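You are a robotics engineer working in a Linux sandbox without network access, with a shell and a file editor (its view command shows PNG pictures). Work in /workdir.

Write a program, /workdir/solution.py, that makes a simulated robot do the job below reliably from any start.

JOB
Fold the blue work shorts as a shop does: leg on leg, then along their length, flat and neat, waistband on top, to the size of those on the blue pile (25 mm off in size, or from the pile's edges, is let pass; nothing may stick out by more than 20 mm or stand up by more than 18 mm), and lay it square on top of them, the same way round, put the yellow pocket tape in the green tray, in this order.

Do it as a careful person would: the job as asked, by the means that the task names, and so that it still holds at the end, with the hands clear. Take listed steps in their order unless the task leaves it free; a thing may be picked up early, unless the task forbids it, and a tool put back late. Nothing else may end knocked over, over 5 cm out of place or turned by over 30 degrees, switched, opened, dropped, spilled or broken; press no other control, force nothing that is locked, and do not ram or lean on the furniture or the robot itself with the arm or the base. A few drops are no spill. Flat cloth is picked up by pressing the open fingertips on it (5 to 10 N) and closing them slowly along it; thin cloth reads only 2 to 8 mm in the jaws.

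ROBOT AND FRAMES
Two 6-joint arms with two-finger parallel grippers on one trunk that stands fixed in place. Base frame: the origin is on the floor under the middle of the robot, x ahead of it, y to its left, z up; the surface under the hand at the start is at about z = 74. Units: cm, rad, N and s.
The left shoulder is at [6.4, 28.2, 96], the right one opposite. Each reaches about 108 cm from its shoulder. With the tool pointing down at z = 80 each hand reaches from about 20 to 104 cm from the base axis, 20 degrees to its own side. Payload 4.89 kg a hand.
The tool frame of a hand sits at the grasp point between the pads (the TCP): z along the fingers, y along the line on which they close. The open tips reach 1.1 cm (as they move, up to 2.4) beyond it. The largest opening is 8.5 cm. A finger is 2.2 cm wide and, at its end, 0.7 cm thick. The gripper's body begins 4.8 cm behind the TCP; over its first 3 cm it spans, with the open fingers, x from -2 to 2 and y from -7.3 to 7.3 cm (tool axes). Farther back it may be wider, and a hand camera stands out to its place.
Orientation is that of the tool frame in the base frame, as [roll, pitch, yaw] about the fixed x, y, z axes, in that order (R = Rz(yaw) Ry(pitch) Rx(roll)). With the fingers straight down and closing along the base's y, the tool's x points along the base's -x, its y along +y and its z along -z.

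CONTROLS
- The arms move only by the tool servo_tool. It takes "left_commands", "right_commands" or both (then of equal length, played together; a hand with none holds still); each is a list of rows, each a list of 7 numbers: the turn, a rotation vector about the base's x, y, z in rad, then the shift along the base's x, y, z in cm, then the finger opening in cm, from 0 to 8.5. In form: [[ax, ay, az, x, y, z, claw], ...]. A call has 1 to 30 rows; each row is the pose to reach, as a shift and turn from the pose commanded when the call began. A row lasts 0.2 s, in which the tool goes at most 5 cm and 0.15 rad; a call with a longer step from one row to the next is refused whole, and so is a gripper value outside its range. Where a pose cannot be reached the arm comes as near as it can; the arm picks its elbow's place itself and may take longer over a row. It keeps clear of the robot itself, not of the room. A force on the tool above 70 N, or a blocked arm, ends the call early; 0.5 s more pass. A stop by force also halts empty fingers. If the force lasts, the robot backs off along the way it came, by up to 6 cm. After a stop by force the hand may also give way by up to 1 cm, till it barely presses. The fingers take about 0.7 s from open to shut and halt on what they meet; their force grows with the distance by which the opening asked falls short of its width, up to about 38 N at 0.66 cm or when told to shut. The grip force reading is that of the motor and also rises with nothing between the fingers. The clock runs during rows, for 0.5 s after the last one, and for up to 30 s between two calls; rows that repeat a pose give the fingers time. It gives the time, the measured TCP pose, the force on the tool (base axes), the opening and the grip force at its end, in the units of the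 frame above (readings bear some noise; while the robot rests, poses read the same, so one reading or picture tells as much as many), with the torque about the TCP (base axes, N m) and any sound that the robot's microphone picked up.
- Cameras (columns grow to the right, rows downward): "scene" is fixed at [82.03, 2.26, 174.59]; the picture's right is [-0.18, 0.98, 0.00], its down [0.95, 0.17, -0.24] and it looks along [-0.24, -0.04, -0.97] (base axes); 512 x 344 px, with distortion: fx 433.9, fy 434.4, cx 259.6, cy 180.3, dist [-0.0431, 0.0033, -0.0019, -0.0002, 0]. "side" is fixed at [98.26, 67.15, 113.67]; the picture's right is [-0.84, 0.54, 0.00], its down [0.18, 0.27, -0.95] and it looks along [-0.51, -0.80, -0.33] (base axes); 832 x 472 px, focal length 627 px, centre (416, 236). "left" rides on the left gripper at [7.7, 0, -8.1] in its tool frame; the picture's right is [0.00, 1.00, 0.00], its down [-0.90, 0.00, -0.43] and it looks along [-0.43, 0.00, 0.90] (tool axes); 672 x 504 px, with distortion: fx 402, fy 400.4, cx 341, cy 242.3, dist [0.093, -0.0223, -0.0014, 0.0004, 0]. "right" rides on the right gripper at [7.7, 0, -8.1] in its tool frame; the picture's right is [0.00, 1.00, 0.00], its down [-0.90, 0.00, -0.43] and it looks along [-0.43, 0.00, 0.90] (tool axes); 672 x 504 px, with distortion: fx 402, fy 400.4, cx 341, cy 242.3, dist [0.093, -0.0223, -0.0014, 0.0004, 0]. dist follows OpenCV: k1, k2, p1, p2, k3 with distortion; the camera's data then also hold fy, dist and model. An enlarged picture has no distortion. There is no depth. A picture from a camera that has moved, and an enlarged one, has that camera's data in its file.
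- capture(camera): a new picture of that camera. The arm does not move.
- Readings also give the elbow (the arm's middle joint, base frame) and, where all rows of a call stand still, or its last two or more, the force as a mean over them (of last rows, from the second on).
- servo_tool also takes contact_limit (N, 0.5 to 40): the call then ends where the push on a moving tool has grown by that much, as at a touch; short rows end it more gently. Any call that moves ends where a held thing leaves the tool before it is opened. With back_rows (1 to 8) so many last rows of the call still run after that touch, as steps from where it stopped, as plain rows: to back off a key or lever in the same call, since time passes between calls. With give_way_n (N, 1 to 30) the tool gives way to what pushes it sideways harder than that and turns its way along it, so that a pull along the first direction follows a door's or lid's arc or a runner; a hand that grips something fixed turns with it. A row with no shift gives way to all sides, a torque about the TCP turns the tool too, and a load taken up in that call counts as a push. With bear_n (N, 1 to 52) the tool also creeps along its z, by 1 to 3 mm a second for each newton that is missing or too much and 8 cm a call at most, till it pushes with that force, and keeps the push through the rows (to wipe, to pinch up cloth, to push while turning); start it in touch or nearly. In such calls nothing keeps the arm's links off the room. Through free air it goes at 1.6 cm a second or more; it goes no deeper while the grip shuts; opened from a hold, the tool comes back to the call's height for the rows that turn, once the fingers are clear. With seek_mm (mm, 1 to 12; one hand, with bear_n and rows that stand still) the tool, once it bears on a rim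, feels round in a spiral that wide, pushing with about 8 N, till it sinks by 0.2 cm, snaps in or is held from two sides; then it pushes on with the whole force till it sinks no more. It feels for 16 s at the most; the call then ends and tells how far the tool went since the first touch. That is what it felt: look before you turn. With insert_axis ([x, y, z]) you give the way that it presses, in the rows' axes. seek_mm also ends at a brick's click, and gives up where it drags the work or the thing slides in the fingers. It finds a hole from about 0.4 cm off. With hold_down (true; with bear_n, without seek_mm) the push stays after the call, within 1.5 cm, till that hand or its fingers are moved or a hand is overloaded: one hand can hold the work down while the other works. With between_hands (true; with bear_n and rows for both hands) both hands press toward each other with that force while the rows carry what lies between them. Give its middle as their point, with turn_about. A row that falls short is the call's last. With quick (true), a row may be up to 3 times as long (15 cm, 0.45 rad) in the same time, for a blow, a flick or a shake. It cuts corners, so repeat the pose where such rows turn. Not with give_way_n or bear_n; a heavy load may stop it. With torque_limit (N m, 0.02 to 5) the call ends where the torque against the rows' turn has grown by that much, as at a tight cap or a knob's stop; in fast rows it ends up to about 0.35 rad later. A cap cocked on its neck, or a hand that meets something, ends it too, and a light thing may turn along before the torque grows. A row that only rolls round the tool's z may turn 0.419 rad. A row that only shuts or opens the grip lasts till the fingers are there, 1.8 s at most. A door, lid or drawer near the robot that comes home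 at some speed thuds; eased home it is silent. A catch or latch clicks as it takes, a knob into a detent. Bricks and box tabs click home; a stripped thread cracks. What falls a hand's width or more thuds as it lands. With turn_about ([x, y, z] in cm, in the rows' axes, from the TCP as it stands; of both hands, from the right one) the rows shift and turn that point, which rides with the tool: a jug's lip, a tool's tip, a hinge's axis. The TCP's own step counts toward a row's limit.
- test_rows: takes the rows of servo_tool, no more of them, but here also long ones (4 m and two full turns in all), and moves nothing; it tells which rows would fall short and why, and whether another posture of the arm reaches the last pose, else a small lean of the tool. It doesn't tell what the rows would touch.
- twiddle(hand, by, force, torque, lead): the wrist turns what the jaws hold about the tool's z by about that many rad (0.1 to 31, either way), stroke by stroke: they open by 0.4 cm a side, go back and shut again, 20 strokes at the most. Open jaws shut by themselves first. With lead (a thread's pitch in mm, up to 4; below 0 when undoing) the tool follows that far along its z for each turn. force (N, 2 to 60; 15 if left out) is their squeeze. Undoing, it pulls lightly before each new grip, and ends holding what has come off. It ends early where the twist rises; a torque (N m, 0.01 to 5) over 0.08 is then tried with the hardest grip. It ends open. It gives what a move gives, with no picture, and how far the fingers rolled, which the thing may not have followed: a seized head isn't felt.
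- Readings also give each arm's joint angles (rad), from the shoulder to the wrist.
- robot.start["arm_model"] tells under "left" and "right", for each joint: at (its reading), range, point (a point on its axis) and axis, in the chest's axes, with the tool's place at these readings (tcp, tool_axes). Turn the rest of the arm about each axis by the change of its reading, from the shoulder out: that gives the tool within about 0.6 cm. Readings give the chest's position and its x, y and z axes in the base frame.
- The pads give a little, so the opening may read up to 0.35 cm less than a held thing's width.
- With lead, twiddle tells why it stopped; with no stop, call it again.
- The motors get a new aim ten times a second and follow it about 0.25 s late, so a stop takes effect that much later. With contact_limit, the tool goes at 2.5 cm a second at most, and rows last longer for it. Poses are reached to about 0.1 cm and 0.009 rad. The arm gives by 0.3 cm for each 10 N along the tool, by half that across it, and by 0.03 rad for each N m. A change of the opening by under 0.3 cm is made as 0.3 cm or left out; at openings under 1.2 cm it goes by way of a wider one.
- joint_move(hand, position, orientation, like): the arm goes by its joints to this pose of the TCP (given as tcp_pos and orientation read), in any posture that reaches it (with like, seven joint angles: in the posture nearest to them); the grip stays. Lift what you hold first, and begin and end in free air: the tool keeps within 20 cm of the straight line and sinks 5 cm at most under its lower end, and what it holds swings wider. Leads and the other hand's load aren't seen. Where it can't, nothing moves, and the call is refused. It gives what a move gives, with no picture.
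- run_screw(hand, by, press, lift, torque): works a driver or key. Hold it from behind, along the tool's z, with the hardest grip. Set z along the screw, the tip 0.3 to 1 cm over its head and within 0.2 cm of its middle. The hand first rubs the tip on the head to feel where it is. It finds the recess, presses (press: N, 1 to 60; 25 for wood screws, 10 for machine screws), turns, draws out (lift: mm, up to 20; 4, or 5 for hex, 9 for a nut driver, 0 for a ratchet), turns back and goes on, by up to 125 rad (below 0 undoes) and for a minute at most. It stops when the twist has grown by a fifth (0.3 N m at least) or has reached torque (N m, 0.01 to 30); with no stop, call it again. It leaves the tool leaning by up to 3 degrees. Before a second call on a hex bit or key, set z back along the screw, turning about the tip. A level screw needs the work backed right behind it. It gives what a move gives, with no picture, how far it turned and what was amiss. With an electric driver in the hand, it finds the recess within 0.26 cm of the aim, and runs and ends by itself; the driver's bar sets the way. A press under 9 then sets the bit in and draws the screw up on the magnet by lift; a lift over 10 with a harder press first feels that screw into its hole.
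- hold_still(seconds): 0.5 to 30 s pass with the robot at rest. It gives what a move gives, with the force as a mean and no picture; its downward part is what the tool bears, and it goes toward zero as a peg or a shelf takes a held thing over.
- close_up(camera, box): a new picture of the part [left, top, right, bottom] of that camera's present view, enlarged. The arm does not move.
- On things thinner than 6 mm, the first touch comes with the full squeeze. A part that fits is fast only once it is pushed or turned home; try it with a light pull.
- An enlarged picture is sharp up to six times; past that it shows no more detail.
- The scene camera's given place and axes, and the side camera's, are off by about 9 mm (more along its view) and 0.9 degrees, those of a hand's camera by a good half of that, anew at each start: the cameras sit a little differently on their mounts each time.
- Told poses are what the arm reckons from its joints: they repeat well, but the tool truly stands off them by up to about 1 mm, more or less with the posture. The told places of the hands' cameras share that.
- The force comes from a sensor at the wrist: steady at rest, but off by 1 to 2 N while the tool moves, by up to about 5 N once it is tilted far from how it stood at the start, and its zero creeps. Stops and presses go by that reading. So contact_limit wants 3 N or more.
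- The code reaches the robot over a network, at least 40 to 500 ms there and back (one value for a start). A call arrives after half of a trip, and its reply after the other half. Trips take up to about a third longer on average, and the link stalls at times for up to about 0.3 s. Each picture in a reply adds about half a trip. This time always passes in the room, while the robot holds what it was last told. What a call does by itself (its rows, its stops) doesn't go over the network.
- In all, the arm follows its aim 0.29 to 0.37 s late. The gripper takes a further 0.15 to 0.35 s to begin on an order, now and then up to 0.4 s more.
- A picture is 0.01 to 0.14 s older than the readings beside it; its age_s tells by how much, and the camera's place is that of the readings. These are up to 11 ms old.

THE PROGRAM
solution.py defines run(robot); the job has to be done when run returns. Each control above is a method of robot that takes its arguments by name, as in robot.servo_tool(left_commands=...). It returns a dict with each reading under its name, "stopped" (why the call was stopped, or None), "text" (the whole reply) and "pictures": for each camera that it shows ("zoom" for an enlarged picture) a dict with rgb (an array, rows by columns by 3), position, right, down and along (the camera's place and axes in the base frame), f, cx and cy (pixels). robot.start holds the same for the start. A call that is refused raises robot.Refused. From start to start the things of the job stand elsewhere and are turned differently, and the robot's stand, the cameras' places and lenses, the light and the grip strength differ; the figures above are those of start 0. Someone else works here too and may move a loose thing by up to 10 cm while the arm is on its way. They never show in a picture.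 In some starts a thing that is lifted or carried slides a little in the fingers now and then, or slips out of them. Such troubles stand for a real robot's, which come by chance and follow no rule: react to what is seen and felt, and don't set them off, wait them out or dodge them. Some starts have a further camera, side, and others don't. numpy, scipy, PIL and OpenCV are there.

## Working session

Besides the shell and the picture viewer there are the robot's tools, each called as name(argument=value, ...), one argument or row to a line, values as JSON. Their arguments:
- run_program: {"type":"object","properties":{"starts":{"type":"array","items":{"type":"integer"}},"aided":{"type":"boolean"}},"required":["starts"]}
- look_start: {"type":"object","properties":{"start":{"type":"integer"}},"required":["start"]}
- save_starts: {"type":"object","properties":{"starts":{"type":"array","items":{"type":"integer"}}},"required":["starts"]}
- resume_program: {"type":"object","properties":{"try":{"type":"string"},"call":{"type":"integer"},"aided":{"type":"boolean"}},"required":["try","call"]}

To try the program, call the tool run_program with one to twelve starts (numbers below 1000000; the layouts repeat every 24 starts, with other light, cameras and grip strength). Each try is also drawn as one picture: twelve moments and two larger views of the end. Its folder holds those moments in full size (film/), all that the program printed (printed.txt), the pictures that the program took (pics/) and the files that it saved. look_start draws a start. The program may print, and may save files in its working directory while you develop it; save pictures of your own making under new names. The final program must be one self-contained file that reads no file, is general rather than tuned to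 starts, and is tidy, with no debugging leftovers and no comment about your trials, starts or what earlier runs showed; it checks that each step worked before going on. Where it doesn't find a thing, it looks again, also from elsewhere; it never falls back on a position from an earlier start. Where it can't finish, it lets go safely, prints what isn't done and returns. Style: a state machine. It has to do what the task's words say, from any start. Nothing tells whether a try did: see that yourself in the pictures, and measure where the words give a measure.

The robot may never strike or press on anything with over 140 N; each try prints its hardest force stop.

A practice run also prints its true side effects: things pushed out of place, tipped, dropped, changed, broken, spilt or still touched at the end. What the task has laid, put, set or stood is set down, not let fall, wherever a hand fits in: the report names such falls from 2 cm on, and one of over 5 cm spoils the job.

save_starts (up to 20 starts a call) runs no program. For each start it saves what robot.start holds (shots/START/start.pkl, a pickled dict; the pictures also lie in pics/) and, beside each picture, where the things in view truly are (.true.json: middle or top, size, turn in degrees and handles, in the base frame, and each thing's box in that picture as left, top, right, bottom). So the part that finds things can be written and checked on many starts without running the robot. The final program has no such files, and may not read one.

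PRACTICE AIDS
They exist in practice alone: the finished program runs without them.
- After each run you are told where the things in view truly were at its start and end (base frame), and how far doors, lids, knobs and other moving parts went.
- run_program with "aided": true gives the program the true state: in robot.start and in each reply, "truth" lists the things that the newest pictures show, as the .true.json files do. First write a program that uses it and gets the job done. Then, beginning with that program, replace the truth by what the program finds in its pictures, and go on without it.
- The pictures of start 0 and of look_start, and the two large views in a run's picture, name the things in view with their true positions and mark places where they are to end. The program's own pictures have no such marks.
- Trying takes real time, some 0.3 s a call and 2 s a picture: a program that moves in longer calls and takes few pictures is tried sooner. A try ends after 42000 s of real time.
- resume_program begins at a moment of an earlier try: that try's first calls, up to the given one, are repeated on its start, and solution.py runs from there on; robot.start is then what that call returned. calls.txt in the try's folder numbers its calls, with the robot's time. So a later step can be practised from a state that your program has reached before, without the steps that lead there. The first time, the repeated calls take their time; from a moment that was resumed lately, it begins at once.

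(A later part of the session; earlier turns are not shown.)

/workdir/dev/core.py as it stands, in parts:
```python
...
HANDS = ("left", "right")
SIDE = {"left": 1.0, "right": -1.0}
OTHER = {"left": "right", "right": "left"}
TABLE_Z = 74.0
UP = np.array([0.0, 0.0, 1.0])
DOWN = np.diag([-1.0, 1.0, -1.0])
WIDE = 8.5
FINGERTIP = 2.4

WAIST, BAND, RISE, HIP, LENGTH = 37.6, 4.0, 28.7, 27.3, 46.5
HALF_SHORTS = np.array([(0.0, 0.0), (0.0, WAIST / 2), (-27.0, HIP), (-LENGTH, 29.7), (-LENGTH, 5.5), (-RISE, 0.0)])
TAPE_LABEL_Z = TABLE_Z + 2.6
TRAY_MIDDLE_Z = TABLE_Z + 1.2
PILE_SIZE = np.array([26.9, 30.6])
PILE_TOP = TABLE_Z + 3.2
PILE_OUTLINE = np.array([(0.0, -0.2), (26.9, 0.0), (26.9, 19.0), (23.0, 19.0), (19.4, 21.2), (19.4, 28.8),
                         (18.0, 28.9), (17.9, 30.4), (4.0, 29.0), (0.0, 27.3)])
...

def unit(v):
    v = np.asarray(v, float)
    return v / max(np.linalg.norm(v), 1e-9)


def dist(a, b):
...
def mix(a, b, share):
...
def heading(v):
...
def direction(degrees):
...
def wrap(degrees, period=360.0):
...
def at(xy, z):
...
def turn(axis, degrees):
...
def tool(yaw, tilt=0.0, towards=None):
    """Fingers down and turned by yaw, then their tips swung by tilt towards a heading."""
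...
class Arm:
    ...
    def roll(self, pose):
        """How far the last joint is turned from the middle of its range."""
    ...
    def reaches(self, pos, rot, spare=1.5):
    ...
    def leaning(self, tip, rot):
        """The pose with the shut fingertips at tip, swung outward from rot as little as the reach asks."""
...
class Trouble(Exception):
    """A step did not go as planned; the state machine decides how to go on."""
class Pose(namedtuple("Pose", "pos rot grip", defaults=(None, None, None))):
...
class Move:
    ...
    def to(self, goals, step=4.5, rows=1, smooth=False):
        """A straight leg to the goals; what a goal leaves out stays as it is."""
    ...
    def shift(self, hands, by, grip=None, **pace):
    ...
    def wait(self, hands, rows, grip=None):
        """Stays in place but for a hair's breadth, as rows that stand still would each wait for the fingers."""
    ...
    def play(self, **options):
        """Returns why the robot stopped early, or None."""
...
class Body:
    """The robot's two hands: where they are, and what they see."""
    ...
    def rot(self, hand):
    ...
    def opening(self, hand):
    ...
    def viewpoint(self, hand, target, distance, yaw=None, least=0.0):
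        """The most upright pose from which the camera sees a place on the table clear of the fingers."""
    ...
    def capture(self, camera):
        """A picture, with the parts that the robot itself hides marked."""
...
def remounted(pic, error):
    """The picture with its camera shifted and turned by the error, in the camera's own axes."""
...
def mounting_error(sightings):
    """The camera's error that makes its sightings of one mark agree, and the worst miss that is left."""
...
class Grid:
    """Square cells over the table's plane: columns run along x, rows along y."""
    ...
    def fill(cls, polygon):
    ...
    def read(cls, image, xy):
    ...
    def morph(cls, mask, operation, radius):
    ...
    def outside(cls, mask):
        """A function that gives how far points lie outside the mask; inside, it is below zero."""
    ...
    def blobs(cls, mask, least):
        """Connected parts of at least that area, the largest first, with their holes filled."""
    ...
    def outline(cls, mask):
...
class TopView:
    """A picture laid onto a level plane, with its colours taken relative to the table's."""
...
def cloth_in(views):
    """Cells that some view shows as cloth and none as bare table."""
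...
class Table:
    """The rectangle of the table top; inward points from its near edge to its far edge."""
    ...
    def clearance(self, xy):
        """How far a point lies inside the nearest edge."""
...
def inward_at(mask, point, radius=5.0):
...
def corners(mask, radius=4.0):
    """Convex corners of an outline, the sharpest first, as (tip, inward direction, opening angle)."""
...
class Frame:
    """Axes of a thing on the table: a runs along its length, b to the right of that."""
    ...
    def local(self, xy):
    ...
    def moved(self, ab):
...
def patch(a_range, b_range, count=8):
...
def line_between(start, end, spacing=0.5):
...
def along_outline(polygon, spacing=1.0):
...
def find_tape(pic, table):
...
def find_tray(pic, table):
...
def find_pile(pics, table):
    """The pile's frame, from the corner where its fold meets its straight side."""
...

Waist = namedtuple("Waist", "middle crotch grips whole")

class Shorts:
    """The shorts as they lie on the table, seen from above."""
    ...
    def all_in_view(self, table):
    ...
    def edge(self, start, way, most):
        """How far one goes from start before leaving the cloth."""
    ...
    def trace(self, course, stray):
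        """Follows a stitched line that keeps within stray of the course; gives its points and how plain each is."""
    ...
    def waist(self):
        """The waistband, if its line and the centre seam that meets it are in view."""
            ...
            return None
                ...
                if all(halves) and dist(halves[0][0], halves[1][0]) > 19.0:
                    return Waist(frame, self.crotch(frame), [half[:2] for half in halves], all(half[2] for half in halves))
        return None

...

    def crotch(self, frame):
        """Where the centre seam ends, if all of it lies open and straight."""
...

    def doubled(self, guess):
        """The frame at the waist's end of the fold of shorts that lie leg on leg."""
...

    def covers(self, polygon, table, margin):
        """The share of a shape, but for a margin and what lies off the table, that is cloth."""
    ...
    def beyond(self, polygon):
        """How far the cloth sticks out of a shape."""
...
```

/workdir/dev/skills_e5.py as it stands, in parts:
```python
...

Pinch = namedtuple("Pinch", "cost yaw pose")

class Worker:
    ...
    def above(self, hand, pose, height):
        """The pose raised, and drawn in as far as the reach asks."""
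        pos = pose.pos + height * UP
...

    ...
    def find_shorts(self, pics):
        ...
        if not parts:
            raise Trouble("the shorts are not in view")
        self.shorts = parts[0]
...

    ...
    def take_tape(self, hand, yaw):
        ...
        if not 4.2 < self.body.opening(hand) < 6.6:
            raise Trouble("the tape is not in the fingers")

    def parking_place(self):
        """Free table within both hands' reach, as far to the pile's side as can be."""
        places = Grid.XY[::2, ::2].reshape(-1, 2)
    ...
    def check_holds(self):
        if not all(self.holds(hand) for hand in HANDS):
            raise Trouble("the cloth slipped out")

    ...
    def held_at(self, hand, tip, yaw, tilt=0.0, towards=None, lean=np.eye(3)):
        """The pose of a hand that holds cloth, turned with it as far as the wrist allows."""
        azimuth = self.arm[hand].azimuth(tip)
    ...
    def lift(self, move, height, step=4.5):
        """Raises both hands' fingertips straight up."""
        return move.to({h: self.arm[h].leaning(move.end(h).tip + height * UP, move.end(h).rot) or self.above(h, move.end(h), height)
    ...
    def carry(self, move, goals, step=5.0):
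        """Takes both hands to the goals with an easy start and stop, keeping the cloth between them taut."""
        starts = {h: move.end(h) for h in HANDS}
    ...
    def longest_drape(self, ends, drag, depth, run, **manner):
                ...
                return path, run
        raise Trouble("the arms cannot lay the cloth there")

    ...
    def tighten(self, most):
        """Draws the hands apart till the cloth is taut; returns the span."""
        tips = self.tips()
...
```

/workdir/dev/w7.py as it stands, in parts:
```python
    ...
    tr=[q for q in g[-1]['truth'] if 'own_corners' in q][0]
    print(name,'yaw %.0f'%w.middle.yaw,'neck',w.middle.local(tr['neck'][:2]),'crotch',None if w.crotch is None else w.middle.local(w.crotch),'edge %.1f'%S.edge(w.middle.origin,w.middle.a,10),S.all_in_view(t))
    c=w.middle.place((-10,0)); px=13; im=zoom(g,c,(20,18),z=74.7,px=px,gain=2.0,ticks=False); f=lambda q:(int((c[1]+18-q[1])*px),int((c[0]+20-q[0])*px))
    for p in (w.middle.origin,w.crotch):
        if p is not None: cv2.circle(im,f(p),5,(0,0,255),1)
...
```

View /workdir/dev/m1.png

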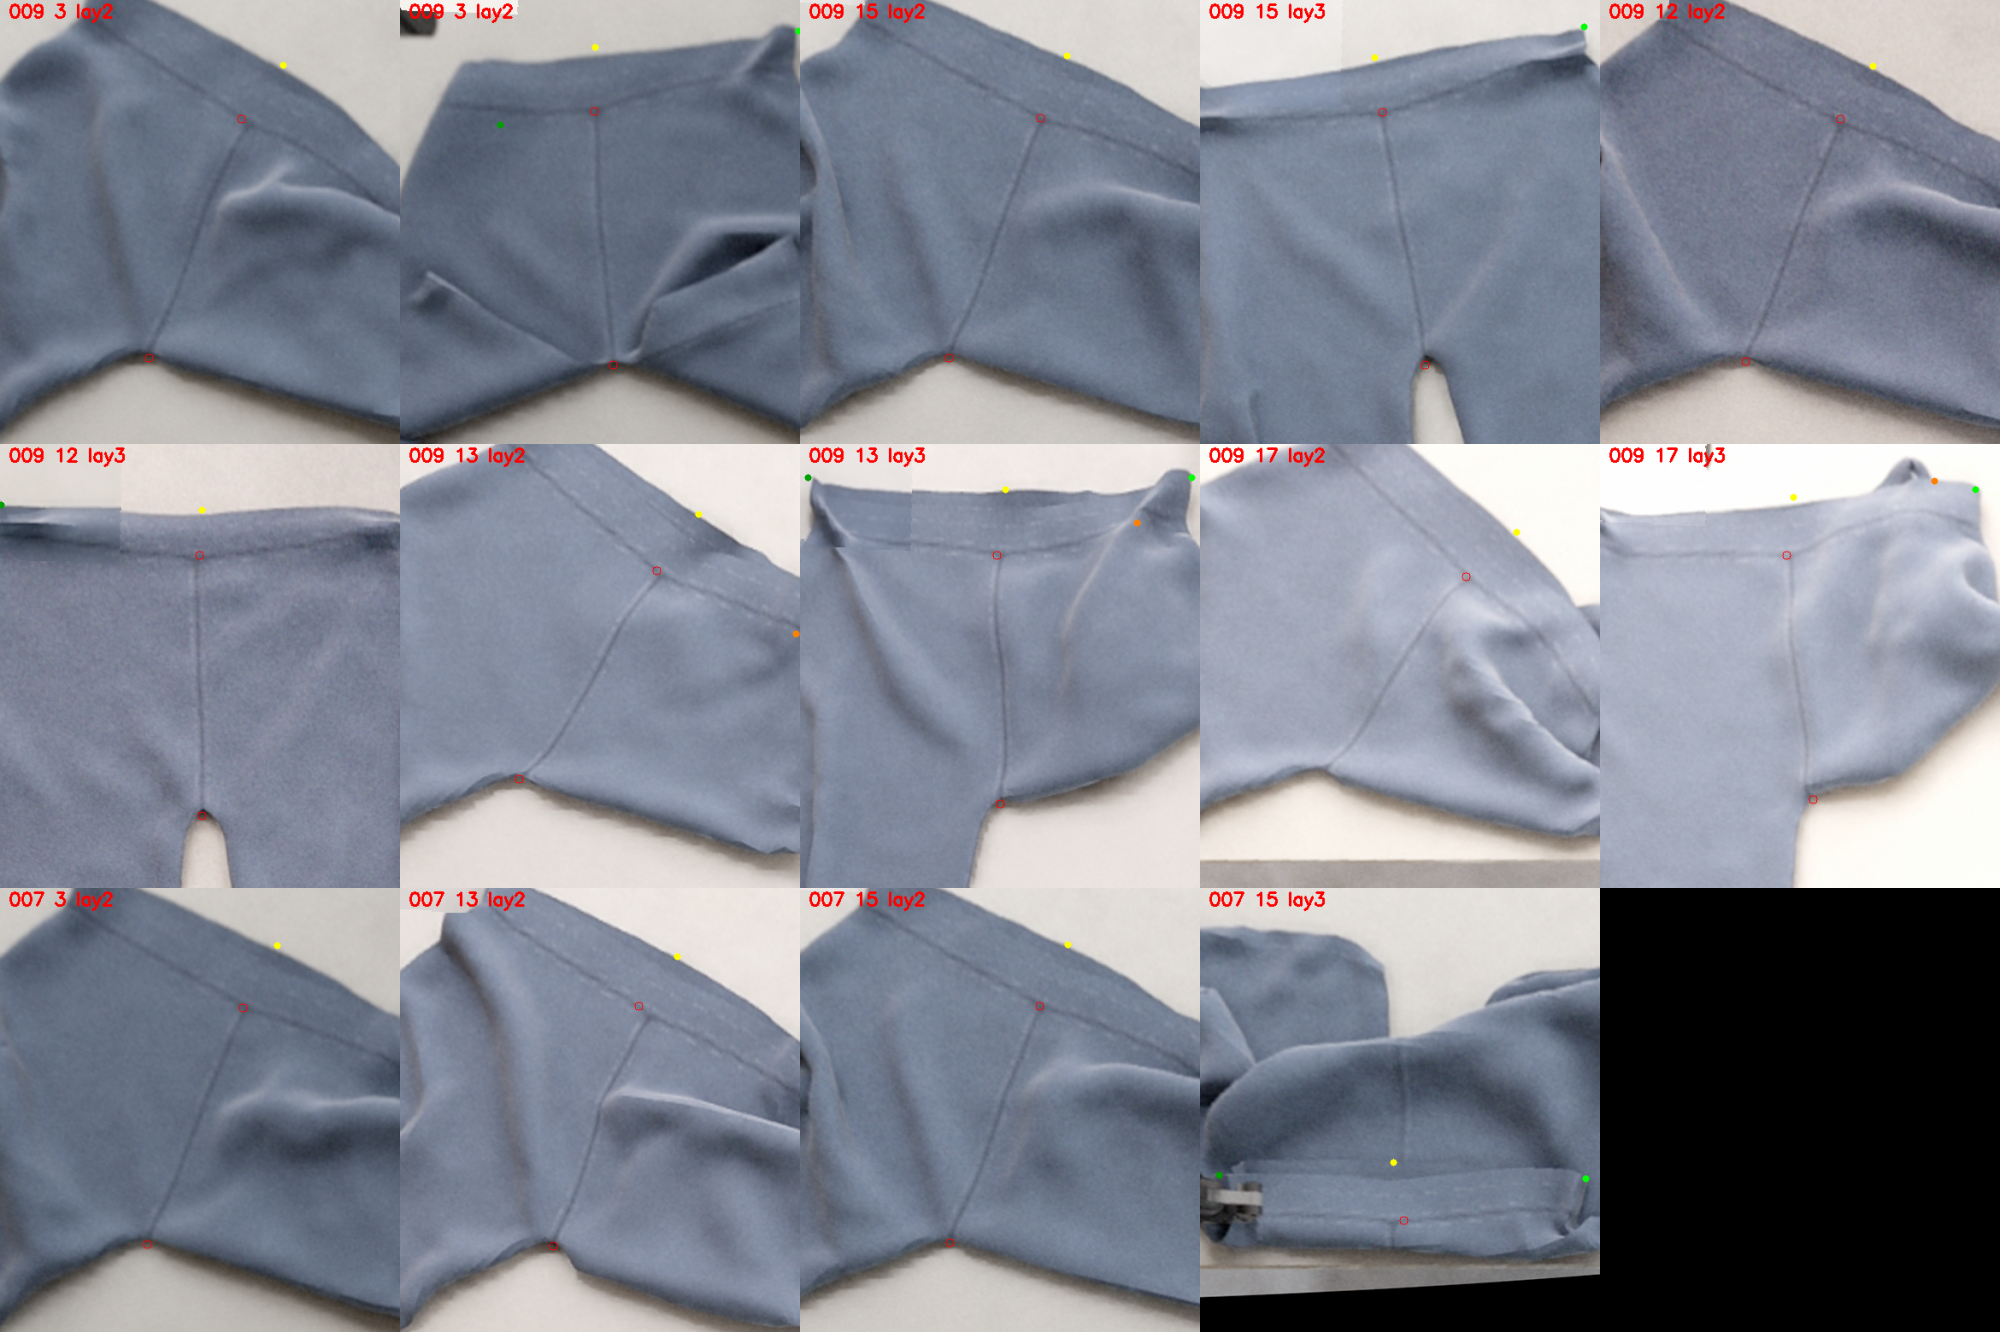

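```bash
cd /workdir/dev && python3 - <<'E'
s=open('core.py').read()
old=s[s.index('    def crotch(self, frame):'):s.index('    def doubled(self')]
new='''    def seam(self, frame):
        """Both ends of the centre seam, at the band's line and at the crotch, if all of it lies open."""
        points, plain = self.trace(line_between(*frame.place([(-1.0, 0.0), (2.0 - SEAM, 0.0)])), 3.0)
        if plain.mean() < 0.6 or plain[-12:].mean() < 0.4:
            return None
        top = frame.along(points[:14], plain[:14] + 0.01).origin
        end = frame.along(points[-14:], plain[-14:] + 0.01).moved((4.0 - SEAM, 0.0))
        crotch = end.place((-self.edge(end.origin, -end.a, 10.0), 0.0))
        return (top, crotch) if -2.5 < dist(top, crotch) - SEAM < 3.5 else None

'''
s=s.replace(old,new)
s=s.replace("Waist(frame, self.crotch(frame),","Waist(self.seam(frame),").replace('"middle crotch grips whole"','"seam grips whole"')
s=s.replace("WAIST, BAND, RISE, HIP, LENGTH = 37.6, 4.0, 28.7, 27.3, 46.5","WAIST, BAND, SEAM, RISE, HIP, LENGTH = 37.6, 4.0, 23.0, 28.7, 27.3, 46.5")
open('core.py','w').write(s)
s=open('w7.py').read()
s=s.replace("    print(name,'yaw","    if not w.seam: print(name,'no seam'); continue\n    F=Frame(w.seam[0],heading(w.seam[0]-w.seam[1])); print(name,F.local(tr['neck'][:2]),dist(*w.seam))\n    #").replace("w.middle.place","F.place").replace("(w.middle.origin,w.crotch)","w.seam")
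open('w7.py','w').write(s)
E
python3 w7.py
cat > job.py <<'E'


# ---------------------------------------------------------------- the table

class Scene:
    """What is known of the table and of the things on it, and where there is room."""

    def __init__(self, arm):
        self.arm = arm
        self.table = self.pile = self.tray = self.tape = None

    def take_stock(self, pics):
        """Tells whether the pictures show all the things."""
        self.pile = find_pile(pics, self.table)
        self.tray = first(find_tray(pic, self.table) for pic in pics[::-1])
        self.tape = first(find_tape(pic, self.table) for pic in pics[::-1])
        return all((self.pile, self.tray, self.tape))

    def pile_mask(self):
        return Grid.fill(self.pile.place(PILE_OUTLINE))

    def tray_mask(self):
        return Grid.fill(self.tray.place(TRAY_OUTLINE))

    def shorts(self, pics):
        views = [TopView(pic, TABLE_Z + 0.7, self.table.mask) for pic in pics]
        cloth = cloth_in(views) & (self.table.clearance(Grid.XY) > -0.5) & ~Grid.morph(self.pile_mask(), cv2.MORPH_DILATE, 2.0)
        parts = Grid.blobs(Grid.morph(Grid.morph(cloth, cv2.MORPH_CLOSE, 0.5), cv2.MORPH_OPEN, 0.5), 100.0)
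        return Shorts(views, parts[0]) if parts else None

    def parking_place(self, shorts):
        """Free table within both hands' reach, as far to the pile's side as can be."""
        places = Grid.XY[::2, ::2].reshape(-1, 2)
        free = (self.table.clearance(places) > 5.0) & (Grid.outside(self.pile_mask() | self.tray_mask())(places) > 7.0)
        free &= (shorts.outside(places) > 8.0) & ((places - self.tray.origin) @ self.table.across > 0.0)
        for arm in self.arm.values():
            free &= np.linalg.norm(places - arm.base[:2], axis=1) < 89.0
        return places[free][np.argmin(places[free] @ (self.table.across + 0.5 * self.table.inward))] if free.any() else None

    def best_frame(self, yaws, lies, sweeps, reaches, liking):
        """The frame in which cloth lies on free table, sweeps over no thing and is within the hands' reach."""
        origins = Grid.XY[::8, ::8].reshape(-1, 2)
        origins = origins[(self.table.clearance(origins) > 2.0) & (origins[:, 0] < 106.0)]
        pile = Grid.morph(self.pile_mask(), cv2.MORPH_DILATE, 2.5)
        loose = Grid.morph(self.tray_mask(), cv2.MORPH_DILATE, 2.5) | (np.linalg.norm(Grid.XY - self.tape.origin, axis=2) < 6.0)
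        taken, fragile = (self.table.clearance(Grid.XY) < 1.0) + 3.0 * (pile | loose), np.where(loose, 1.0, 0.1 * pile)
        best = (np.inf,)
        for yaw in yaws:
            frame = Frame((0.0, 0.0), yaw)
            cost = liking(origins, yaw) + 400.0 * Grid.read(fragile, origins[:, None] + frame.place(sweeps)).mean(1)
            for points, weight in lies:
                cost += weight * Grid.read(taken, origins[:, None] + frame.place(points)).mean(1)
            for hand, point, limit, weight in reaches:
                over = np.linalg.norm(origins + frame.place(point) - self.arm[hand].base[:2], axis=1) - limit
                cost += weight * (np.maximum(over, 0.0) + 0.08 * np.maximum(over + 10.0, 0.0))
            best = min(best, (cost.min(), yaw, *origins[np.argmin(cost)]))
        return Frame(best[2:], best[1])

    def place_to_spread(self):
        """At the middle of the edge that the hands hold, with the cloth ahead of it."""
        shape = patch((0.0, 38.0), (-28.0, 28.0), 9)
        ends = [(h, (ahead, -26.0 * SIDE[h]), limit, weight) for h in HANDS for ahead, limit, weight in ((0.0, 93.0, 3.0), (41.0, 99.0, 0.4))]
        return self.best_frame(self.table.yaw + np.arange(-15.0, 46.0, 15.0), [(shape, 150.0), (patch((-2.5, 0.0), (-26.0, 26.0), 4), 40.0)],
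                               shape, ends, lambda o, yaw: 0.05 * (abs(yaw) + np.abs(o[:, 1])) + 0.3 * np.maximum(44.0 - o[:, 0], 0.0))

    def place_to_open_out(self):
        """At the middle of the waist, with the legs towards the robot."""
        return self.best_frame(np.arange(-45.0, 21.0, 5.0), [(patch((-33.0, 1.0), (-22.0, 22.0)), 200.0), (patch((-45.0, -33.0), (-22.0, 22.0)), 6.0)],
                               patch((-70.0, 1.0), (-25.0, 25.0), 14),
                               [("left", (0.0, -16.0), 101.0, 3.0), ("right", (0.0, 16.0), 103.0, 3.0), ("right", (-26.0, 0.0), 92.0, 3.0)],
                               lambda o, yaw: 0.1 * abs(yaw - 5.0) + 0.15 * np.maximum(80.0 - o[:, 0], 0.0))

    def place_to_double(self, waist_hand, droop):
        """At the waist's end of the fold, with the waist's hand on its own side of the other."""
        shape, side = along_outline(HALF_SHORTS, 3.0), SIDE[waist_hand]
        return self.best_frame(side * np.arange(5.0, 56.0, 5.0), [(patch((-32.0, -22.0), (0.0, 29.0), 6), 300.0), (shape, 60.0)],
                               np.vstack([shape + trail * direction(90.0 + droop) for trail in (0.0, 8.0, 16.0)]),
                               [(waist_hand, (0.0, 0.0), 100.0, 3.0), (OTHER[waist_hand], (-SEAM, 2.0), 97.0, 3.0), ("right", (-27.0, 25.0), 94.0, 3.0)],
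                               lambda o, yaw: 0.15 * abs(side * yaw - 20.0) + 0.15 * np.maximum(80.0 - o[:, 0], 0.0))


# ---------------------------------------------------------------- handling

Pinch = namedtuple("Pinch", "cost yaw pose")


class Hands:
    """The handling steps that the job is made of."""

    CLEAR_Z = TABLE_Z + 14.0
    NEAREST = 34.0
    LEAST_GAP = -3.5

    def __init__(self, body):
        self.body, self.arm = body, body.arm
        self.twist = {h: -90.0 for h in HANDS}

    def above(self, hand, pose, height):
        """The pose raised, and drawn in as far as the reach asks."""
        pos = pose.pos + height * UP
        inward = at(unit((self.arm[hand].base - pos)[:2]), 0.0)
        for _ in range(12):
            if not self.arm[hand].reaches(pos, pose.rot):
                pos = pos + inward
        return pose._replace(pos=pos)

    def travel(self, goals, move=None):
        """Free hands go to the goals clear of the table; an idle hand makes way."""
        move = move or self.body.move()
        for idle in set(HANDS) - set(goals) - set(self.holding()):
            if self.body.gap({**goals, idle: move.end(idle)}) < 8.0:
                goals = {**goals, idle: Pose(np.array([44.0, 46.0 * SIDE[idle], 116.0]), DOWN, WIDE)}
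        low = {h: self.above(h, move.end(h), self.CLEAR_Z - move.end(h).pos[2]) for h in goals if move.end(h).pos[2] < self.CLEAR_Z - 2.0}
        if low:
            move.to(low, step=6.0)
        wound = {h: Pose(None, turn(move.end(h).rot[:, 2], self.arm[h].roll(move.end(h))) @ move.end(h).rot) for h, goal in goals.items()
                 if abs(self.arm[h].roll(goal) - self.arm[h].roll(move.end(h))) > 140.0}
        return (move.to(wound, step=12.0) if wound else move).to(goals, step=10.0)

    def look(self, goals):
        self.travel(goals).wait(goals, 1).run()
        return [self.body.capture(hand) for hand in goals]

    def look_at(self, places, distance):
        """Pictures of a place for each hand, taken together where the arms leave each other room."""
        goals = {h: self.body.viewpoint(h, xy, distance) for h, xy in places.items()}
        if len(goals) == 2 and self.body.gap(goals) < 0.0:
            return [self.look({h: goal})[0] for h, goal in goals.items()]
        return self.look(goals)

    def look_over(self, centre, distance):
        return self.look({h: self.body.viewpoint(h, centre + (0.0, 15.0 * SIDE[h]), distance, 0.0) for h in HANDS})

    # -- the tape

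    def tape_pose(self, hand, xy, yaw, z):
        """Fingers round the tape, closing across the heading yaw."""
        arm, pos = self.arm[hand], at(xy, z)
        yaw = arm.azimuth(pos) + wrap(yaw - arm.azimuth(pos), 180.0)
        return first(Pose(pos, rot) for rot in (tool(yaw, tilt, arm.azimuth(pos)) for tilt in range(0, 31, 5)) if arm.reaches(pos, rot))

    def take_tape(self, hand, xy, yaw):
        pose = self.tape_pose(hand, xy, yaw, TAPE_GRIP_Z)
        if not pose:
            raise Trouble("the tape is out of reach")
        self.travel({hand: self.above(hand, pose, 9.0)._replace(grip=WIDE)}).to({hand: self.above(hand, pose, 4.5)}, step=3.0).run()
        self.body.move().to({hand: pose}, step=1.0).run(contact_limit=8.0)
        self.body.move().to({hand: Pose(grip=3.8)}).run()
        self.check_tape(hand)

    def has_tape(self, hand):
        return self.body.aim[hand].grip == 3.8 and self.body.opening(hand) > 4.3

    def check_tape(self, hand):
        if not self.has_tape(hand):
            raise Trouble("the tape is not in the fingers")

    def carry_tape(self, hand, corners_of_way, yaw, things):
        """Carries the tape just over the table, rising only over the things in its way."""
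        way = [self.body.pos(hand)[:2], *corners_of_way]
        route = np.vstack([line_between(p, q, 4.0)[1:] for p, q in zip(way, way[1:])])
        heights = np.clip(9.0 - Grid.outside(things)(np.vstack([way[:1], route])), 1.4, 10.0)
        move = self.body.move().shift([hand], heights[0] * UP, step=3.0)
        for xy, height in zip(route, heights[1:]):
            pose = self.tape_pose(hand, xy, yaw, TAPE_GRIP_Z + height)
            if not pose:
                raise Trouble("the tape's way is out of reach")
            move.to({hand: pose}, step=6.0)
        return move

    def set_tape_down(self, hand):
        """Lowers the tape till it touches, then opens."""
        drop = self.body.pos(hand)[2] - TAPE_GRIP_Z
        self.body.move().shift([hand], -(drop + 0.1) * UP, step=0.6).play(contact_limit=4.0)
        self.body.move().shift([hand], 0.1 * UP, grip=self.body.opening(hand) + 1.4).wait([hand], 3).shift([hand], 6.0 * UP, step=3.0).run()

    # -- pinching cloth

    def pinch_options(self, hand, xy, yaw, slack=0, height=0.0, opening=4.5, leans=(0,)):
        """Open fingertips on the cloth at xy, closing across the heading yaw or nearly so."""
        arm, options = self.arm[hand], []
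        azimuth, reach = arm.azimuth(xy), FINGERTIP - 0.017 * opening ** 2
        for change, least in product(range(-slack, slack + 1, 15), leans):
            turned = azimuth + wrap(yaw + change - azimuth, 180.0)
            for tilt in range(least, 51, 5):
                sin, cos = np.sin(np.radians(tilt)), np.cos(np.radians(tilt))
                pose = Pose(at(xy - (reach - 1.0) * sin * direction(turned), TABLE_Z + height + 0.6 + reach * cos + 0.9 * abs(sin)),
                            tool(turned, tilt), opening)
                if arm.reaches(pose.pos, pose.rot):
                    options.append(Pinch(abs(tilt) + 0.4 * abs(change), turned, pose))
                    break
        return sorted(options, key=lambda option: option.cost)

    def pinch_pair(self, places, **manner):
        """The most upright pinches at two places and headings that leave room between the arms, with their cost."""
        options = [self.pinch_options(h, *places[h], **manner)[:5] for h in HANDS]
        rated = [(self.body.gap({"left": left.pose, "right": right.pose}), left, right) for left, right in product(*options)]
        return min(((left.cost + right.cost + 8.0 * max(-gap, 0.0), {"left": left, "right": right})
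                    for gap, left, right in rated if gap > self.LEAST_GAP), key=lambda r: r[0], default=(np.inf, None))

    def note_twist(self, pinches):
        """Notes how the pinching hands stand to the line between both hands."""
        left, right = (pinches[h].pose.tip if h in pinches else self.tips()[h] for h in HANDS)
        self.twist.update({h: pinch.yaw - heading(left - right) for h, pinch in pinches.items()})

    def pinch(self, pinches, ease=0.0):
        """Pinches the cloth up; if a hand misses, the pinching hands let go again."""
        poses = {h: pinch.pose for h, pinch in pinches.items()}
        self.note_twist(pinches)
        move = self.travel({h: self.above(h, pose, 11.0) for h, pose in poses.items()})
        move.to({h: self.above(h, pose, 2.5) for h, pose in poses.items()}, step=4.3).to(poses, rows=2).run()
        self.body.move().wait(poses, 3).wait(poses, 6, grip=0.0).wait(poses, 3).run(bear_n=7.0)
        middle = np.mean([pose.pos for pose in poses.values()], axis=0)
        self.body.move().to({h: self.above(h, pose._replace(pos=pose.pos + ease * unit(middle - pose.pos), grip=0.0), 4.0)
                             for h, pose in poses.items()}, step=2.0).run()
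        if not set(poses) <= set(self.holding()):
            self.let_go(self.body.move().to({h: Pose(pose.pos + 0.5 * UP) for h, pose in poses.items()}), poses).run()
            raise Trouble("a pinch missed the cloth")

    def holding(self):
        return [h for h in HANDS if self.body.aim[h].grip == 0.0 and self.body.opening(h) > 0.09]

    def check_holds(self, hands=HANDS):
        if not set(hands) <= set(self.holding()):
            raise Trouble("the cloth slipped out")

    def let_go(self, move, hands, opening=3.0):
        """Opens, and draws the fingers back along themselves."""
        move.wait(hands, 2, grip=opening).wait(hands, 3)
        return move.to({h: Pose(move.end(h).pos - 5.0 * move.end(h).rot[:, 2]) for h in hands}, step=2.5)

    # -- carrying cloth

    def tips(self):
        return {h: Pose(self.body.pos(h), self.body.rot(h)).tip for h in HANDS}

    def span(self):
        return dist(*self.tips().values())

    def held_at(self, hand, tip, yaw, lean=np.eye(3)):
        """The pose of a hand that holds cloth, turned with it as far as the wrist allows."""
        azimuth = self.arm[hand].azimuth(tip)
        return self.arm[hand].leaning(tip, lean @ tool(azimuth + np.clip(wrap(yaw - azimuth), -145.0, 145.0)))

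    def pair(self, tips, roll=0.0):
        """Both hands with their fingertips there and rolled ahead round the line between them, or None if out of reach."""
        line, found = unit(tips["left"] - tips["right"]), None
        slope = np.degrees(np.arcsin(line[2]))
        for apart in range(0, 31, 6):
            poses = {h: self.held_at(h, tips[h], heading(line) + self.twist[h],
                                     turn(-line, roll) @ turn(np.cross(line, UP), slope - SIDE[h] * apart)) for h in HANDS}
            if not all(poses.values()):
                break
            found = poses
            if self.body.gap(poses) > -1.5:
                break
        return found

    def abreast(self, frame, ahead, span, height, roll=0.0):
        return self.pair({h: at(frame.place((ahead, -SIDE[h] * span / 2)), TABLE_Z + height) for h in HANDS}, roll)

    def lift(self, move, height):
        """Raises both hands' fingertips straight up."""
        return move.to({h: self.arm[h].leaning(move.end(h).tip + height * UP, move.end(h).rot) or self.above(h, move.end(h), height) for h in HANDS})

    def carry(self, move, goals, step=5.0):
        """Takes both hands to the goals with an easy start and stop, keeping the cloth between them taut."""
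        if not goals:
            raise Trouble("the arms cannot hold the cloth there")
        starts = {h: move.end(h) for h in HANDS}
        spins = {h: Rotation.from_matrix(goals[h].rot @ starts[h].rot.T).as_rotvec() for h in HANDS}
        middles = [(p["left"].tip + p["right"].tip) / 2 for p in (starts, goals)]
        lines = [p["left"].tip - p["right"].tip for p in (starts, goals)]
        rows = max(max(dist(starts[h].tip, goals[h].tip) / step, np.linalg.norm(spins[h]) / (0.035 * step)) for h in HANDS)
        for s in np.linspace(0.0, 1.0, int(1.5 * rows) + 3)[1:-1]:
            s = s * s * (3 - 2 * s)
            half = unit(mix(*lines, s)) * mix(*np.linalg.norm(lines, axis=1), s) / 2
            poses = {h: self.arm[h].leaning(mix(*middles, s) + SIDE[h] * half, Rotation.from_rotvec(s * spins[h]).as_matrix() @ starts[h].rot)
                     for h in HANDS}
            if all(poses.values()):
                move.to(poses, step=12.0)
        return move.to(goals, step=12.0)

    def tighten(self, most):
        """Draws the hands apart till the cloth is taut; returns the span."""
        self.check_holds()
        tips = self.tips()
        half = unit(tips["left"] - tips["right"]) * max(most - self.span(), 1.0) / 2
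        self.body.move().to({h: Pose(self.body.pos(h) + SIDE[h] * half) for h in HANDS}, step=1.0).play(contact_limit=4.0)
        self.check_holds()
        return self.span()

    def drape(self, ends, drag, depth, run, roll=0.0):
        """Poses that lay hanging cloth down by drawing it along the heading drag till the fingertips are at ends."""
        way = at(direction(drag), 0.0)
        lead = {h: ends[h] @ way - min(end @ way for end in ends.values()) for h in HANDS}
        most, path = max(lead.values()), []
        for left in np.linspace(1.0, 0.0, int(np.hypot(depth + most, run + most) / 4.6) + 2):
            rise = {h: max(left * (depth + most) - most + lead[h], 0.0) for h in HANDS}
            path.append(self.pair({h: ends[h] + (rise[h] + 1.5) * UP - (rise[h] + left * (run - depth)) * way for h in HANDS},
                                  roll * max(1.0 - 3.0 * left, 0.0)))
        return path + [self.pair(ends, roll)]

    def longest_drape(self, ends, drag, depth, longest, roll=0.0):
        """The drape with the longest run that the arms can make."""
        for run, share in product(np.arange(longest, depth / 2, -3.0), (1.0, 0.5)):
            path = self.drape(ends, drag, depth, run, share * roll)
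            if all(path) and all(p.tip[0] > self.NEAREST for p in path[0].values()) and min(map(self.body.gap, path[::-2])) > self.LEAST_GAP:
                return path
        return None

    def follow(self, move, path, step=7.0):
        if not (path and all(path)):
            raise Trouble("the arms cannot lay the cloth there")
        for poses in path:
            move.to(poses, step=step)
        return move


# ---------------------------------------------------------------- the job

class State(Enum):
    SURVEY = auto()
    CALIBRATE = auto()
    PARK_TAPE = auto()
    INSPECT = auto()
    LIFT_HEAP = auto()
    TAKE_TAIL = auto()
    REGRIP = auto()
    SPREAD = auto()
    OPEN_OUT = auto()
    LEG_ON_LEG = auto()
    CHECK_LEGS = auto()
    FOLD = auto()
    STACK = auto()
    CHECK_STACK = auto()
    STOW_TAPE = auto()
    CHECK_TAPE = auto()
    DONE = auto()
    GIVE_UP = auto()


class Job:
    """The state machine: each state is the method of its name and returns the next state."""

    MOST_VISITS = 8
    LOOKOUTS = ((46.0, 27.0, 128.0, 0.0, -12.0), (58.0, 27.0, 134.0, 0.0, 18.0), (50.0, 48.0, 130.0, 25.0, 10.0), (72.0, 20.0, 130.0, 0.0, 25.0))
    SPREAD_HEIGHT = 41.0
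    DROOP = 36.0
    FOLD_AT = 26.8
    INSET = 2.5
    DIRECT = True

    def __init__(self, robot):
        self.body = Body(robot)
        self.hands = Hands(self.body)
        self.scene = Scene(self.body.arm)
        self.visits = Counter()
        self.undone = ["fold the shorts and lay them on the pile", "put the tape in the tray"]
        self.overview = []
        self.where = self.shorts = self.waist = self.seam = self.laid = self.doubled = None

    def run(self):
        state = State.SURVEY
        while state not in (State.DONE, State.GIVE_UP):
            self.visits[state] += 1
            try:
                state = self.step(state) if self.visits[state] <= self.MOST_VISITS else State.GIVE_UP
            except (Trouble, self.body.robot.Refused) as trouble:
                print(f"{state.name}: {trouble}")
                state = self.after_trouble(state)
        if state is State.GIVE_UP:
            self.put_down()
        for task in self.undone:
            print("Not done:", task)

    def step(self, state):
        return getattr(self, state.name.lower())()

    def after_trouble(self, state):
        held = self.hands.holding()
        if held:
            return State.SPREAD if len(held) == 2 else State.TAKE_TAIL
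        if state in (State.SURVEY, State.CALIBRATE, State.PARK_TAPE, State.STOW_TAPE, State.CHECK_TAPE, State.CHECK_STACK):
            return state
        return State.CHECK_LEGS if state is State.FOLD else State.INSPECT

    def put_down(self):
        """Sets down whatever the hands hold and raises them."""
        try:
            self.drop_tape()
            held = self.hands.holding()
            if held:
                self.body.move().to({h: Pose(at(self.body.pos(h), TABLE_Z + 8.0)) for h in held}, step=2.0).play(contact_limit=6.0)
                self.hands.let_go(self.body.move(), held).play()
            self.hands.travel({h: Pose(np.array([46.0, 30.0 * SIDE[h], 115.0]), DOWN, WIDE) for h in HANDS}).play()
        except (Trouble, self.body.robot.Refused) as trouble:
            print("While letting go:", trouble)

    # -- finding the things

    def survey(self):
        pics = []
        for x, y, z, yaw, tilt in self.LOOKOUTS:
            pics += self.hands.look({h: Pose(np.array([x, SIDE[h] * y, z]), tool(SIDE[h] * yaw, tilt), WIDE) for h in HANDS})
            if len(pics) > 2:
                self.scene.table = Table([TopView(pic) for pic in pics])
                self.shorts = self.scene.take_stock(pics) and self.scene.shorts(pics)
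                if self.shorts:
                    self.overview, self.where = pics, self.shorts.middle
                    return State.CALIBRATE
        raise Trouble("not all the things are in view")

    def calibrate(self):
        """Each hand's camera sights one thing from several sides, which tells how it sits on its mount."""
        scene = self.scene
        things = sorted([(scene.tape, find_tape, TAPE_LABEL_Z), (scene.tray, find_tray, TRAY_MIDDLE_Z)], key=lambda t: -t[0].origin[1])
        marks, pics = dict(zip(HANDS, things)), []
        for distance, swing in ((50.0, -55.0), (32.0, 55.0)):
            goals = {h: self.body.viewpoint(h, mark.origin, distance, self.body.arm[h].azimuth(mark.origin) + SIDE[h] * swing)
                     for h, (mark, _, _) in marks.items()}
            pics += self.hands.look(goals) if self.body.gap(goals) > 0.0 else [self.hands.look({h: goals[h]})[0] for h in HANDS]
        pics, errors = self.overview + pics, {}
        for hand, (_, find, z) in marks.items():
            seen = [(pic, find(pic, scene.table)) for pic in pics if pic["camera"] == hand]
            if seen[-1][1] and seen[-2][1]:
                error, miss = mounting_error([(pic, at(mark.origin, z)) for pic, mark in seen if mark])
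                errors.update({hand: error} if miss < 0.5 else {})
        if len(errors) < 2 and self.visits[State.CALIBRATE] < 3:
            return State.SURVEY
        self.body.mounting.update(errors)
        pics = [remounted(pic, self.body.mounting[pic["camera"]]) for pic in pics]
        return State.PARK_TAPE if scene.take_stock(pics) else State.SURVEY

    def see_tape(self, hand):
        """Looks for the tape from close by, then from farther off, then all over the table."""
        table = self.scene.table
        for place, distance in ((self.scene.tape.origin, 34.0), (self.scene.tape.origin, 60.0),
                                (table.middle + 25.0 * table.across, 70.0), (table.middle - 25.0 * table.across, 70.0)):
            pic, = self.hands.look_at({hand: place}, distance)
            tape = find_tape(pic, table)
            if tape:
                self.scene.tape, self.scene.tray = tape, find_tray(pic, table) or self.scene.tray
                return tape.origin
        raise Trouble("the tape is not in view")

    def see_tray(self, hand):
        for distance in (36.0, 62.0):
            tray = find_tray(self.hands.look_at({hand: self.scene.tray.origin}, distance)[0], self.scene.table)
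            if tray:
                self.scene.tray = tray
                return tray
        raise Trouble("the tray is not in view")

    # -- the tape

    def hand_for(self, *places):
        """The hand that reaches all the places best."""
        return min(HANDS, key=lambda h: max(dist(place, self.body.arm[h].base[:2]) for place in places))

    def drop_tape(self):
        for hand in filter(self.hands.has_tape, HANDS):
            self.hands.set_tape_down(hand)

    def park_tape(self):
        """Moves the tape to the tray's side, out of the way of the shorts."""
        scene = self.scene
        self.drop_tape()
        place = scene.parking_place(self.shorts)
        if place is None or dist(place, scene.tape.origin) < 4.0 or self.visits[State.PARK_TAPE] > 4:
            return State.INSPECT
        hand = self.hand_for(scene.tape.origin, place)
        start = self.see_tape(hand)
        bend = mix(start + ((place - start) @ scene.table.inward) * scene.table.inward, place, 0.25)
        self.hands.take_tape(hand, start, scene.table.yaw)
        way = [bend, place] if scene.table.clearance(bend) > 4.0 else [place]
        self.hands.carry_tape(hand, way, scene.table.yaw, scene.pile_mask() | scene.tray_mask() | self.shorts.mask).run()
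        self.hands.check_tape(hand)
        self.hands.set_tape_down(hand)
        scene.tape = Frame(place, 0.0)
        return State.INSPECT

    def stow_tape(self):
        scene = self.scene
        self.drop_tape()
        hand = self.hand_for(scene.tape.origin, scene.tray.origin)
        tray = self.see_tray(hand)
        self.hands.take_tape(hand, self.see_tape(hand), tray.yaw + 90.0)
        tray = scene.tray
        move = self.body.move().shift([hand], 4.2 * UP, step=2.5)
        goal = self.hands.tape_pose(hand, tray.origin, tray.yaw + 90.0, TAPE_GRIP_Z + 4.2)
        if not goal:
            raise Trouble("the tray is out of reach")
        move.to({hand: goal}, smooth=True).run()
        self.hands.check_tape(hand)
        self.hands.set_tape_down(hand)
        scene.tape = tray
        return State.CHECK_TAPE

    def check_tape(self):
        hand = self.hand_for(self.scene.tray.origin)
        along, across = np.abs(self.scene.tray.local(self.see_tape(hand)))
        if along > 4.5 or across > 1.8:
            return State.STOW_TAPE
        self.undone.remove("put the tape in the tray")
        return State.DONE

    # -- opening the shorts out

    def inspect(self):
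        """Looks at how the shorts lie and chooses the next step."""
        table = self.scene.table
        for distance in (60.0, 66.0, 72.0):
            self.shorts = self.scene.shorts(self.hands.look_over(self.where, distance))
            self.where = self.shorts.middle if self.shorts else table.middle + 15.0 * table.across
            if self.shorts and self.shorts.all_in_view(table):
                break
        if not self.shorts:
            raise Trouble("the shorts are not in view")
        self.waist = self.shorts.waist()
        if self.waist and self.waist.seam and (self.DIRECT and not self.visits[State.LEG_ON_LEG] or self.laid is None):
            band, crotch = self.waist.seam
            self.seam = Frame(band, heading(band - crotch)).place([(2.6, 0.0), (2.4 - dist(band, crotch), 0.0)])
            return State.LEG_ON_LEG
        if self.waist:
            return State.OPEN_OUT
        return State.REGRIP if self.shorts.area > 900.0 else State.LIFT_HEAP

    def lift_heap(self):
        """One hand lifts the heap by a corner at its near side."""
        mask, inward = self.shorts.mask, self.scene.table.inward
        line = Grid.outline(mask)
        nearest = line[np.argmin(line @ inward)]
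        found = sorted(corners(mask, 5.0), key=lambda c: c[2] + 3.0 * c[0] @ inward) + [(nearest, inward_at(mask, nearest), 180.0)]
        options = [{hand: pinch} for tip, way, _ in found for hand in HANDS
                   for pinch in self.hands.pinch_options(hand, tip + 3.0 * way, heading(way), 45)[:1] if hand == "left" or tip[1] < -20.0]
        if not options:
            raise Trouble("the shorts are out of reach")
        self.hands.pinch(options[(self.visits[State.LIFT_HEAP] - 1) % len(options)])
        return State.TAKE_TAIL

    def take_tail(self):
        """The holding hand trails the shorts across the table, and the other pinches their far end."""
        hands = self.hands
        holder = first(hands.holding())
        if not holder:
            return State.INSPECT
        taker, side, frame = OTHER[holder], SIDE[holder], self.scene.place_to_spread()
        self.where = frame.place((16.0, 0.0))
        move = hands.travel({taker: Pose(np.array([44.0, -46.0 * side, 116.0]), DOWN, WIDE)}) if hands.tips()[taker][1] * side > -35.0 else self.body.move()
        tip = hands.tips()[holder]
        for place, height, step in ((tip, max(tip[2] - TABLE_Z, 33.6), 6.0), (frame.place((16.0, 22.0 * side)), 61.8, 6.0), (frame.place((16.0, -25.0 * side)), 24.6, 5.0)):
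            hands.follow(move, [{holder: hands.held_at(holder, at(place, TABLE_Z + height), frame.yaw)}], step).wait([holder], 2 * (height > 60.0))
        hands.travel({taker: self.body.viewpoint(taker, frame.place((16.0, 10.0 * side)), 48.0)}, move).wait([taker], 1).run()
        hands.check_holds([holder])
        tail = self.scene.shorts([self.body.capture(taker)])
        if not tail:
            raise Trouble("the end of the shorts is not in view")
        line = Grid.outline(tail.mask)
        end = line[np.argmax(frame.local(line) @ (-0.42, 0.91 * side))]
        way = inward_at(tail.mask, end)
        pinch = first(hands.pinch_options(taker, end + (3.0 if self.visits[State.TAKE_TAIL] % 2 else 4.0) * way, heading(way), 45))
        if not pinch:
            raise Trouble("the end of the shorts is out of reach")
        hands.pinch({taker: pinch})
        hands.twist = {holder: -90.0, taker: pinch.yaw - frame.yaw - 90.0}
        return State.SPREAD

    def regrip(self):
        """Takes two corners that are likely to bring the waistband into the open."""
        shorts, laid, options = self.shorts, self.laid, []
        by_the_legs = laid is not None and shorts.outside(mix(*laid, 0.5)) > 2.5
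        for one, two in combinations(corners(shorts.mask, 3.0), 2):
            apart, sharp = dist(one[0], two[0]), -0.08 * (one[2] + two[2])
            fresh = [50.0 if laid is None else min(dist(corner[0], held) for held in laid) for corner in (one, two)]
            if apart < 22.0 or max(fresh) < 7.0:
                continue
            merit = sharp + (100.0 + min(fresh) if by_the_legs and apart < WAIST + 3.0 and min(fresh) > 20.0 else apart)
            for pair in ((one, two), (two, one)):
                cost, pinches = self.hands.pinch_pair({h: (tip + 3.0 * way, heading(way)) for h, (tip, way, _) in zip(HANDS, pair)}, slack=30)
                if pinches:
                    options.append((merit - 0.05 * cost - 0.03 * abs(wrap(heading(pair[0][0] - pair[1][0]) - 90.0)), pinches))
        if not options:
            return State.LIFT_HEAP
        self.hands.pinch(max(options, key=lambda option: option[0])[1], ease=1.0)
        return State.SPREAD

    def spread(self):
        """Both hands stretch the shorts, swing them out and draw them back onto the table."""
        hands, height, frame = self.hands, self.SPREAD_HEIGHT, self.scene.place_to_spread()
        self.where = frame.place((16.0, 0.0))

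        def farthest(span):
            return first(ahead for ahead in np.arange(height + 5.0, -20.0, -1.0) if hands.abreast(frame, ahead + 2.0, span, height)) or 0.0

        hands.follow(self.body.move(), [hands.abreast(frame, farthest(68.0) - 22.0, min(hands.span(), 56.0), height, 25.0)], 6.0).run()
        span = hands.tighten(70.0) - 1.5
        move = hands.follow(self.body.move(), [hands.abreast(frame, farthest(span), span, height, 25.0)], 7.5)
        hands.follow(move, [hands.abreast(frame, 3.0, span, 3.1)], 5.5)
        hands.follow(move, [hands.abreast(frame, 0.0, span, 0.7)], 2.0)
        self.laid = [move.end(h).tip[:2] for h in HANDS]
        self.release_flat(move)
        return State.INSPECT

    def release_flat(self, move):
        self.hands.let_go(move, HANDS, 5.0).run()

    def open_out(self):
        """Both hands take the waistband and draw the shorts out flat, legs trailing."""
        hands = self.hands
        places = [(point + 1.0 * outward, heading(outward) + 90.0) for point, outward in self.waist.grips]
        _, pinches = min((hands.pinch_pair(dict(zip(HANDS, order)), slack=30) for order in (places, places[::-1])), key=lambda r: r[0])
        if not pinches:
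            return State.REGRIP
        hands.pinch(pinches, ease=1.3)
        frame = self.scene.place_to_open_out()
        self.where, self.laid = frame.place((-22.0, 0.0)), None

        def path(span):
            return hands.longest_drape({h: at(frame.place((0.0, -SIDE[h] * span / 2)), TABLE_Z + 0.7) for h in HANDS}, frame.yaw, LENGTH, 64.0)

        hands.carry(hands.lift(self.body.move(), 12.0), first(path(min(hands.span(), 28.0)) or []), 6.0).run()
        self.release_flat(hands.follow(self.body.move(), path(hands.tighten(WAIST + 2.0) - 0.8)))
        return State.INSPECT

    # -- folding

    def leg_on_leg(self):
        """Lifted by both ends of the centre seam the shorts hang leg on leg, and are laid down so."""
        hands, (top, crotch) = self.hands, self.seam
        yaw, span = heading(top - crotch), dist(top, crotch) + 0.3
        options = [(*hands.pinch_pair({h: (top, yaw), OTHER[h]: (crotch, yaw)}, leans=(-20, -10, 0, 10, 20)), h) for h in HANDS]
        for _, pinches, waist_hand in sorted((option for option in options if option[1]), key=lambda option: option[0]):
            frame = self.scene.place_to_double(waist_hand, self.DROOP)
            ends = {waist_hand: at(frame.place((-3.2, 2.0)), TABLE_Z + 1.5), OTHER[waist_hand]: at(frame.place((-3.2 - span, 2.0)), TABLE_Z + 1.5)}
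            hands.note_twist(pinches)
            path = hands.longest_drape(ends, frame.yaw + 90.0 - self.DROOP, 38.0, 50.0, 45.0 * SIDE[waist_hand])
            if path:
                break
        else:
            return State.OPEN_OUT if self.waist else State.INSPECT
        hands.pinch(pinches)
        self.doubled, self.where, self.laid = frame, frame.place((-23.0, 14.0)), [end[:2] for end in ends.values()]
        hands.carry(hands.lift(self.body.move(), 18.0), path[0]).wait(HANDS, 2).run()
        hands.check_holds()
        hands.let_go(hands.follow(self.body.move(), path[1:]), HANDS, 2.6).run()
        return State.CHECK_LEGS

    def check_legs(self):
        scene = self.scene
        pics = self.hands.look_at({"left": self.where, "right": scene.pile.place(PILE_SIZE / 2)}, 54.0)
        scene.pile = find_pile(pics[1:], scene.table) or find_pile(pics, scene.table) or scene.pile
        self.shorts = scene.shorts(pics[:1])
        if not self.shorts:
            return State.INSPECT
        self.doubled = self.shorts.doubled(self.doubled)
        shape = self.doubled.place(HALF_SHORTS)
        if self.shorts.covers(shape, scene.table, 2.5) > 0.97 and self.shorts.beyond(shape) < 3.5:
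            return State.FOLD
        if self.shorts.covers(shape, scene.table, 2.5) > 0.75 and self.visits[State.LEG_ON_LEG] % 2:
            self.seam, self.waist = self.doubled.place([(-3.2, 2.4), (2.4 - RISE, 2.4)]), None
            return State.LEG_ON_LEG
        return State.INSPECT

    def fold(self):
        """Lifted by both ends of the line across them, the doubled shorts hang folded along their length."""
        frame = self.doubled
        width = 10.0 + self.shorts.edge(frame.place((-self.FOLD_AT, 10.0)), frame.b, 25.0)
        _, pinches = self.hands.pinch_pair({h: (frame.place((-self.FOLD_AT, b)), frame.yaw + 90.0) for h, b in zip(HANDS, (self.INSET, width - self.INSET))},
                                           height=0.3, opening=6.0, leans=(-20, -10, 0, 10, 20))
        if not pinches:
            self.seam, self.waist = frame.place([(-3.2, 2.4), (2.4 - RISE, 2.4)]), None
            return State.LEG_ON_LEG
        self.hands.pinch(pinches)
        return State.STACK

    def over_pile(self, ahead, height, span, roll=0.0, lead=0.0):
        """Both hands hold the fold that far over the pile, the right one ahead by lead."""
        pile = self.scene.pile
        places = (ahead, self.INSET + 0.4), (ahead + lead, self.INSET + 0.4 + np.sqrt(span ** 2 - lead ** 2))
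        return self.hands.pair({h: at(pile.place(ab), PILE_TOP + height) for h, ab in zip(HANDS, places)}, roll)

    def stack(self):
        raise NotImplementedError

    def check_stack(self):
        self.hands.look_at({"right": self.scene.pile.place(PILE_SIZE / 2)}, 46.0)
        self.undone.pop(0)
        return State.STOW_TAPE


def run(robot):
    Job(robot).run()
E
python3 - <<'E'
s=open('/workdir/dev/core.py').read()
s=s.replace('''def unit(v):''','''def first(items):
    """The first item that is there, or None."""
    return next((item for item in items if item is not None), None)


def unit(v):''',1)
s=s.replace("TRAY_MIDDLE_Z = TABLE_Z + 1.2\n","TAPE_GRIP_Z = TABLE_Z + 2.5\nTRAY_MIDDLE_Z = TABLE_Z + 1.2\nTRAY_OUTLINE = np.array([(-7.0, -4.3), (7.0, -4.3), (7.0, 4.3), (-7.0, 4.3)])\n")
open('/workdir/dev/core.py','w').write(s)
E
```

```text
009 3 lay2 [5.9 1. ] 23.085678970170168
009 3 lay2 [5.7 0.5] 22.95138083503024
009 15 lay2 [6.2 0.2] 23.199707206401865
009 15 lay3 [5.  0.1] 23.1
009 12 lay2 [5.5 0.6] 23.391952642143313
009 12 lay3 [4.  0.3] 23.480177066773592
009 13 lay2 [6.3 0.3] 22.50463207550935
009 13 lay3 [5.9 0.8] 22.480546077950684
009 17 lay2 [5.9 1.4] 21.70402129492942
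009 17 lay3 [5.2 1. ] 22.174552462005572
007 3 lay2 [6.3 0.7] 22.980357558683725
007 13 lay2 [5.4 0.6] 23.09609585446746
007 15 lay2 [6.1 0.4] 22.86571211497632
007 15 lay3 no seam
```

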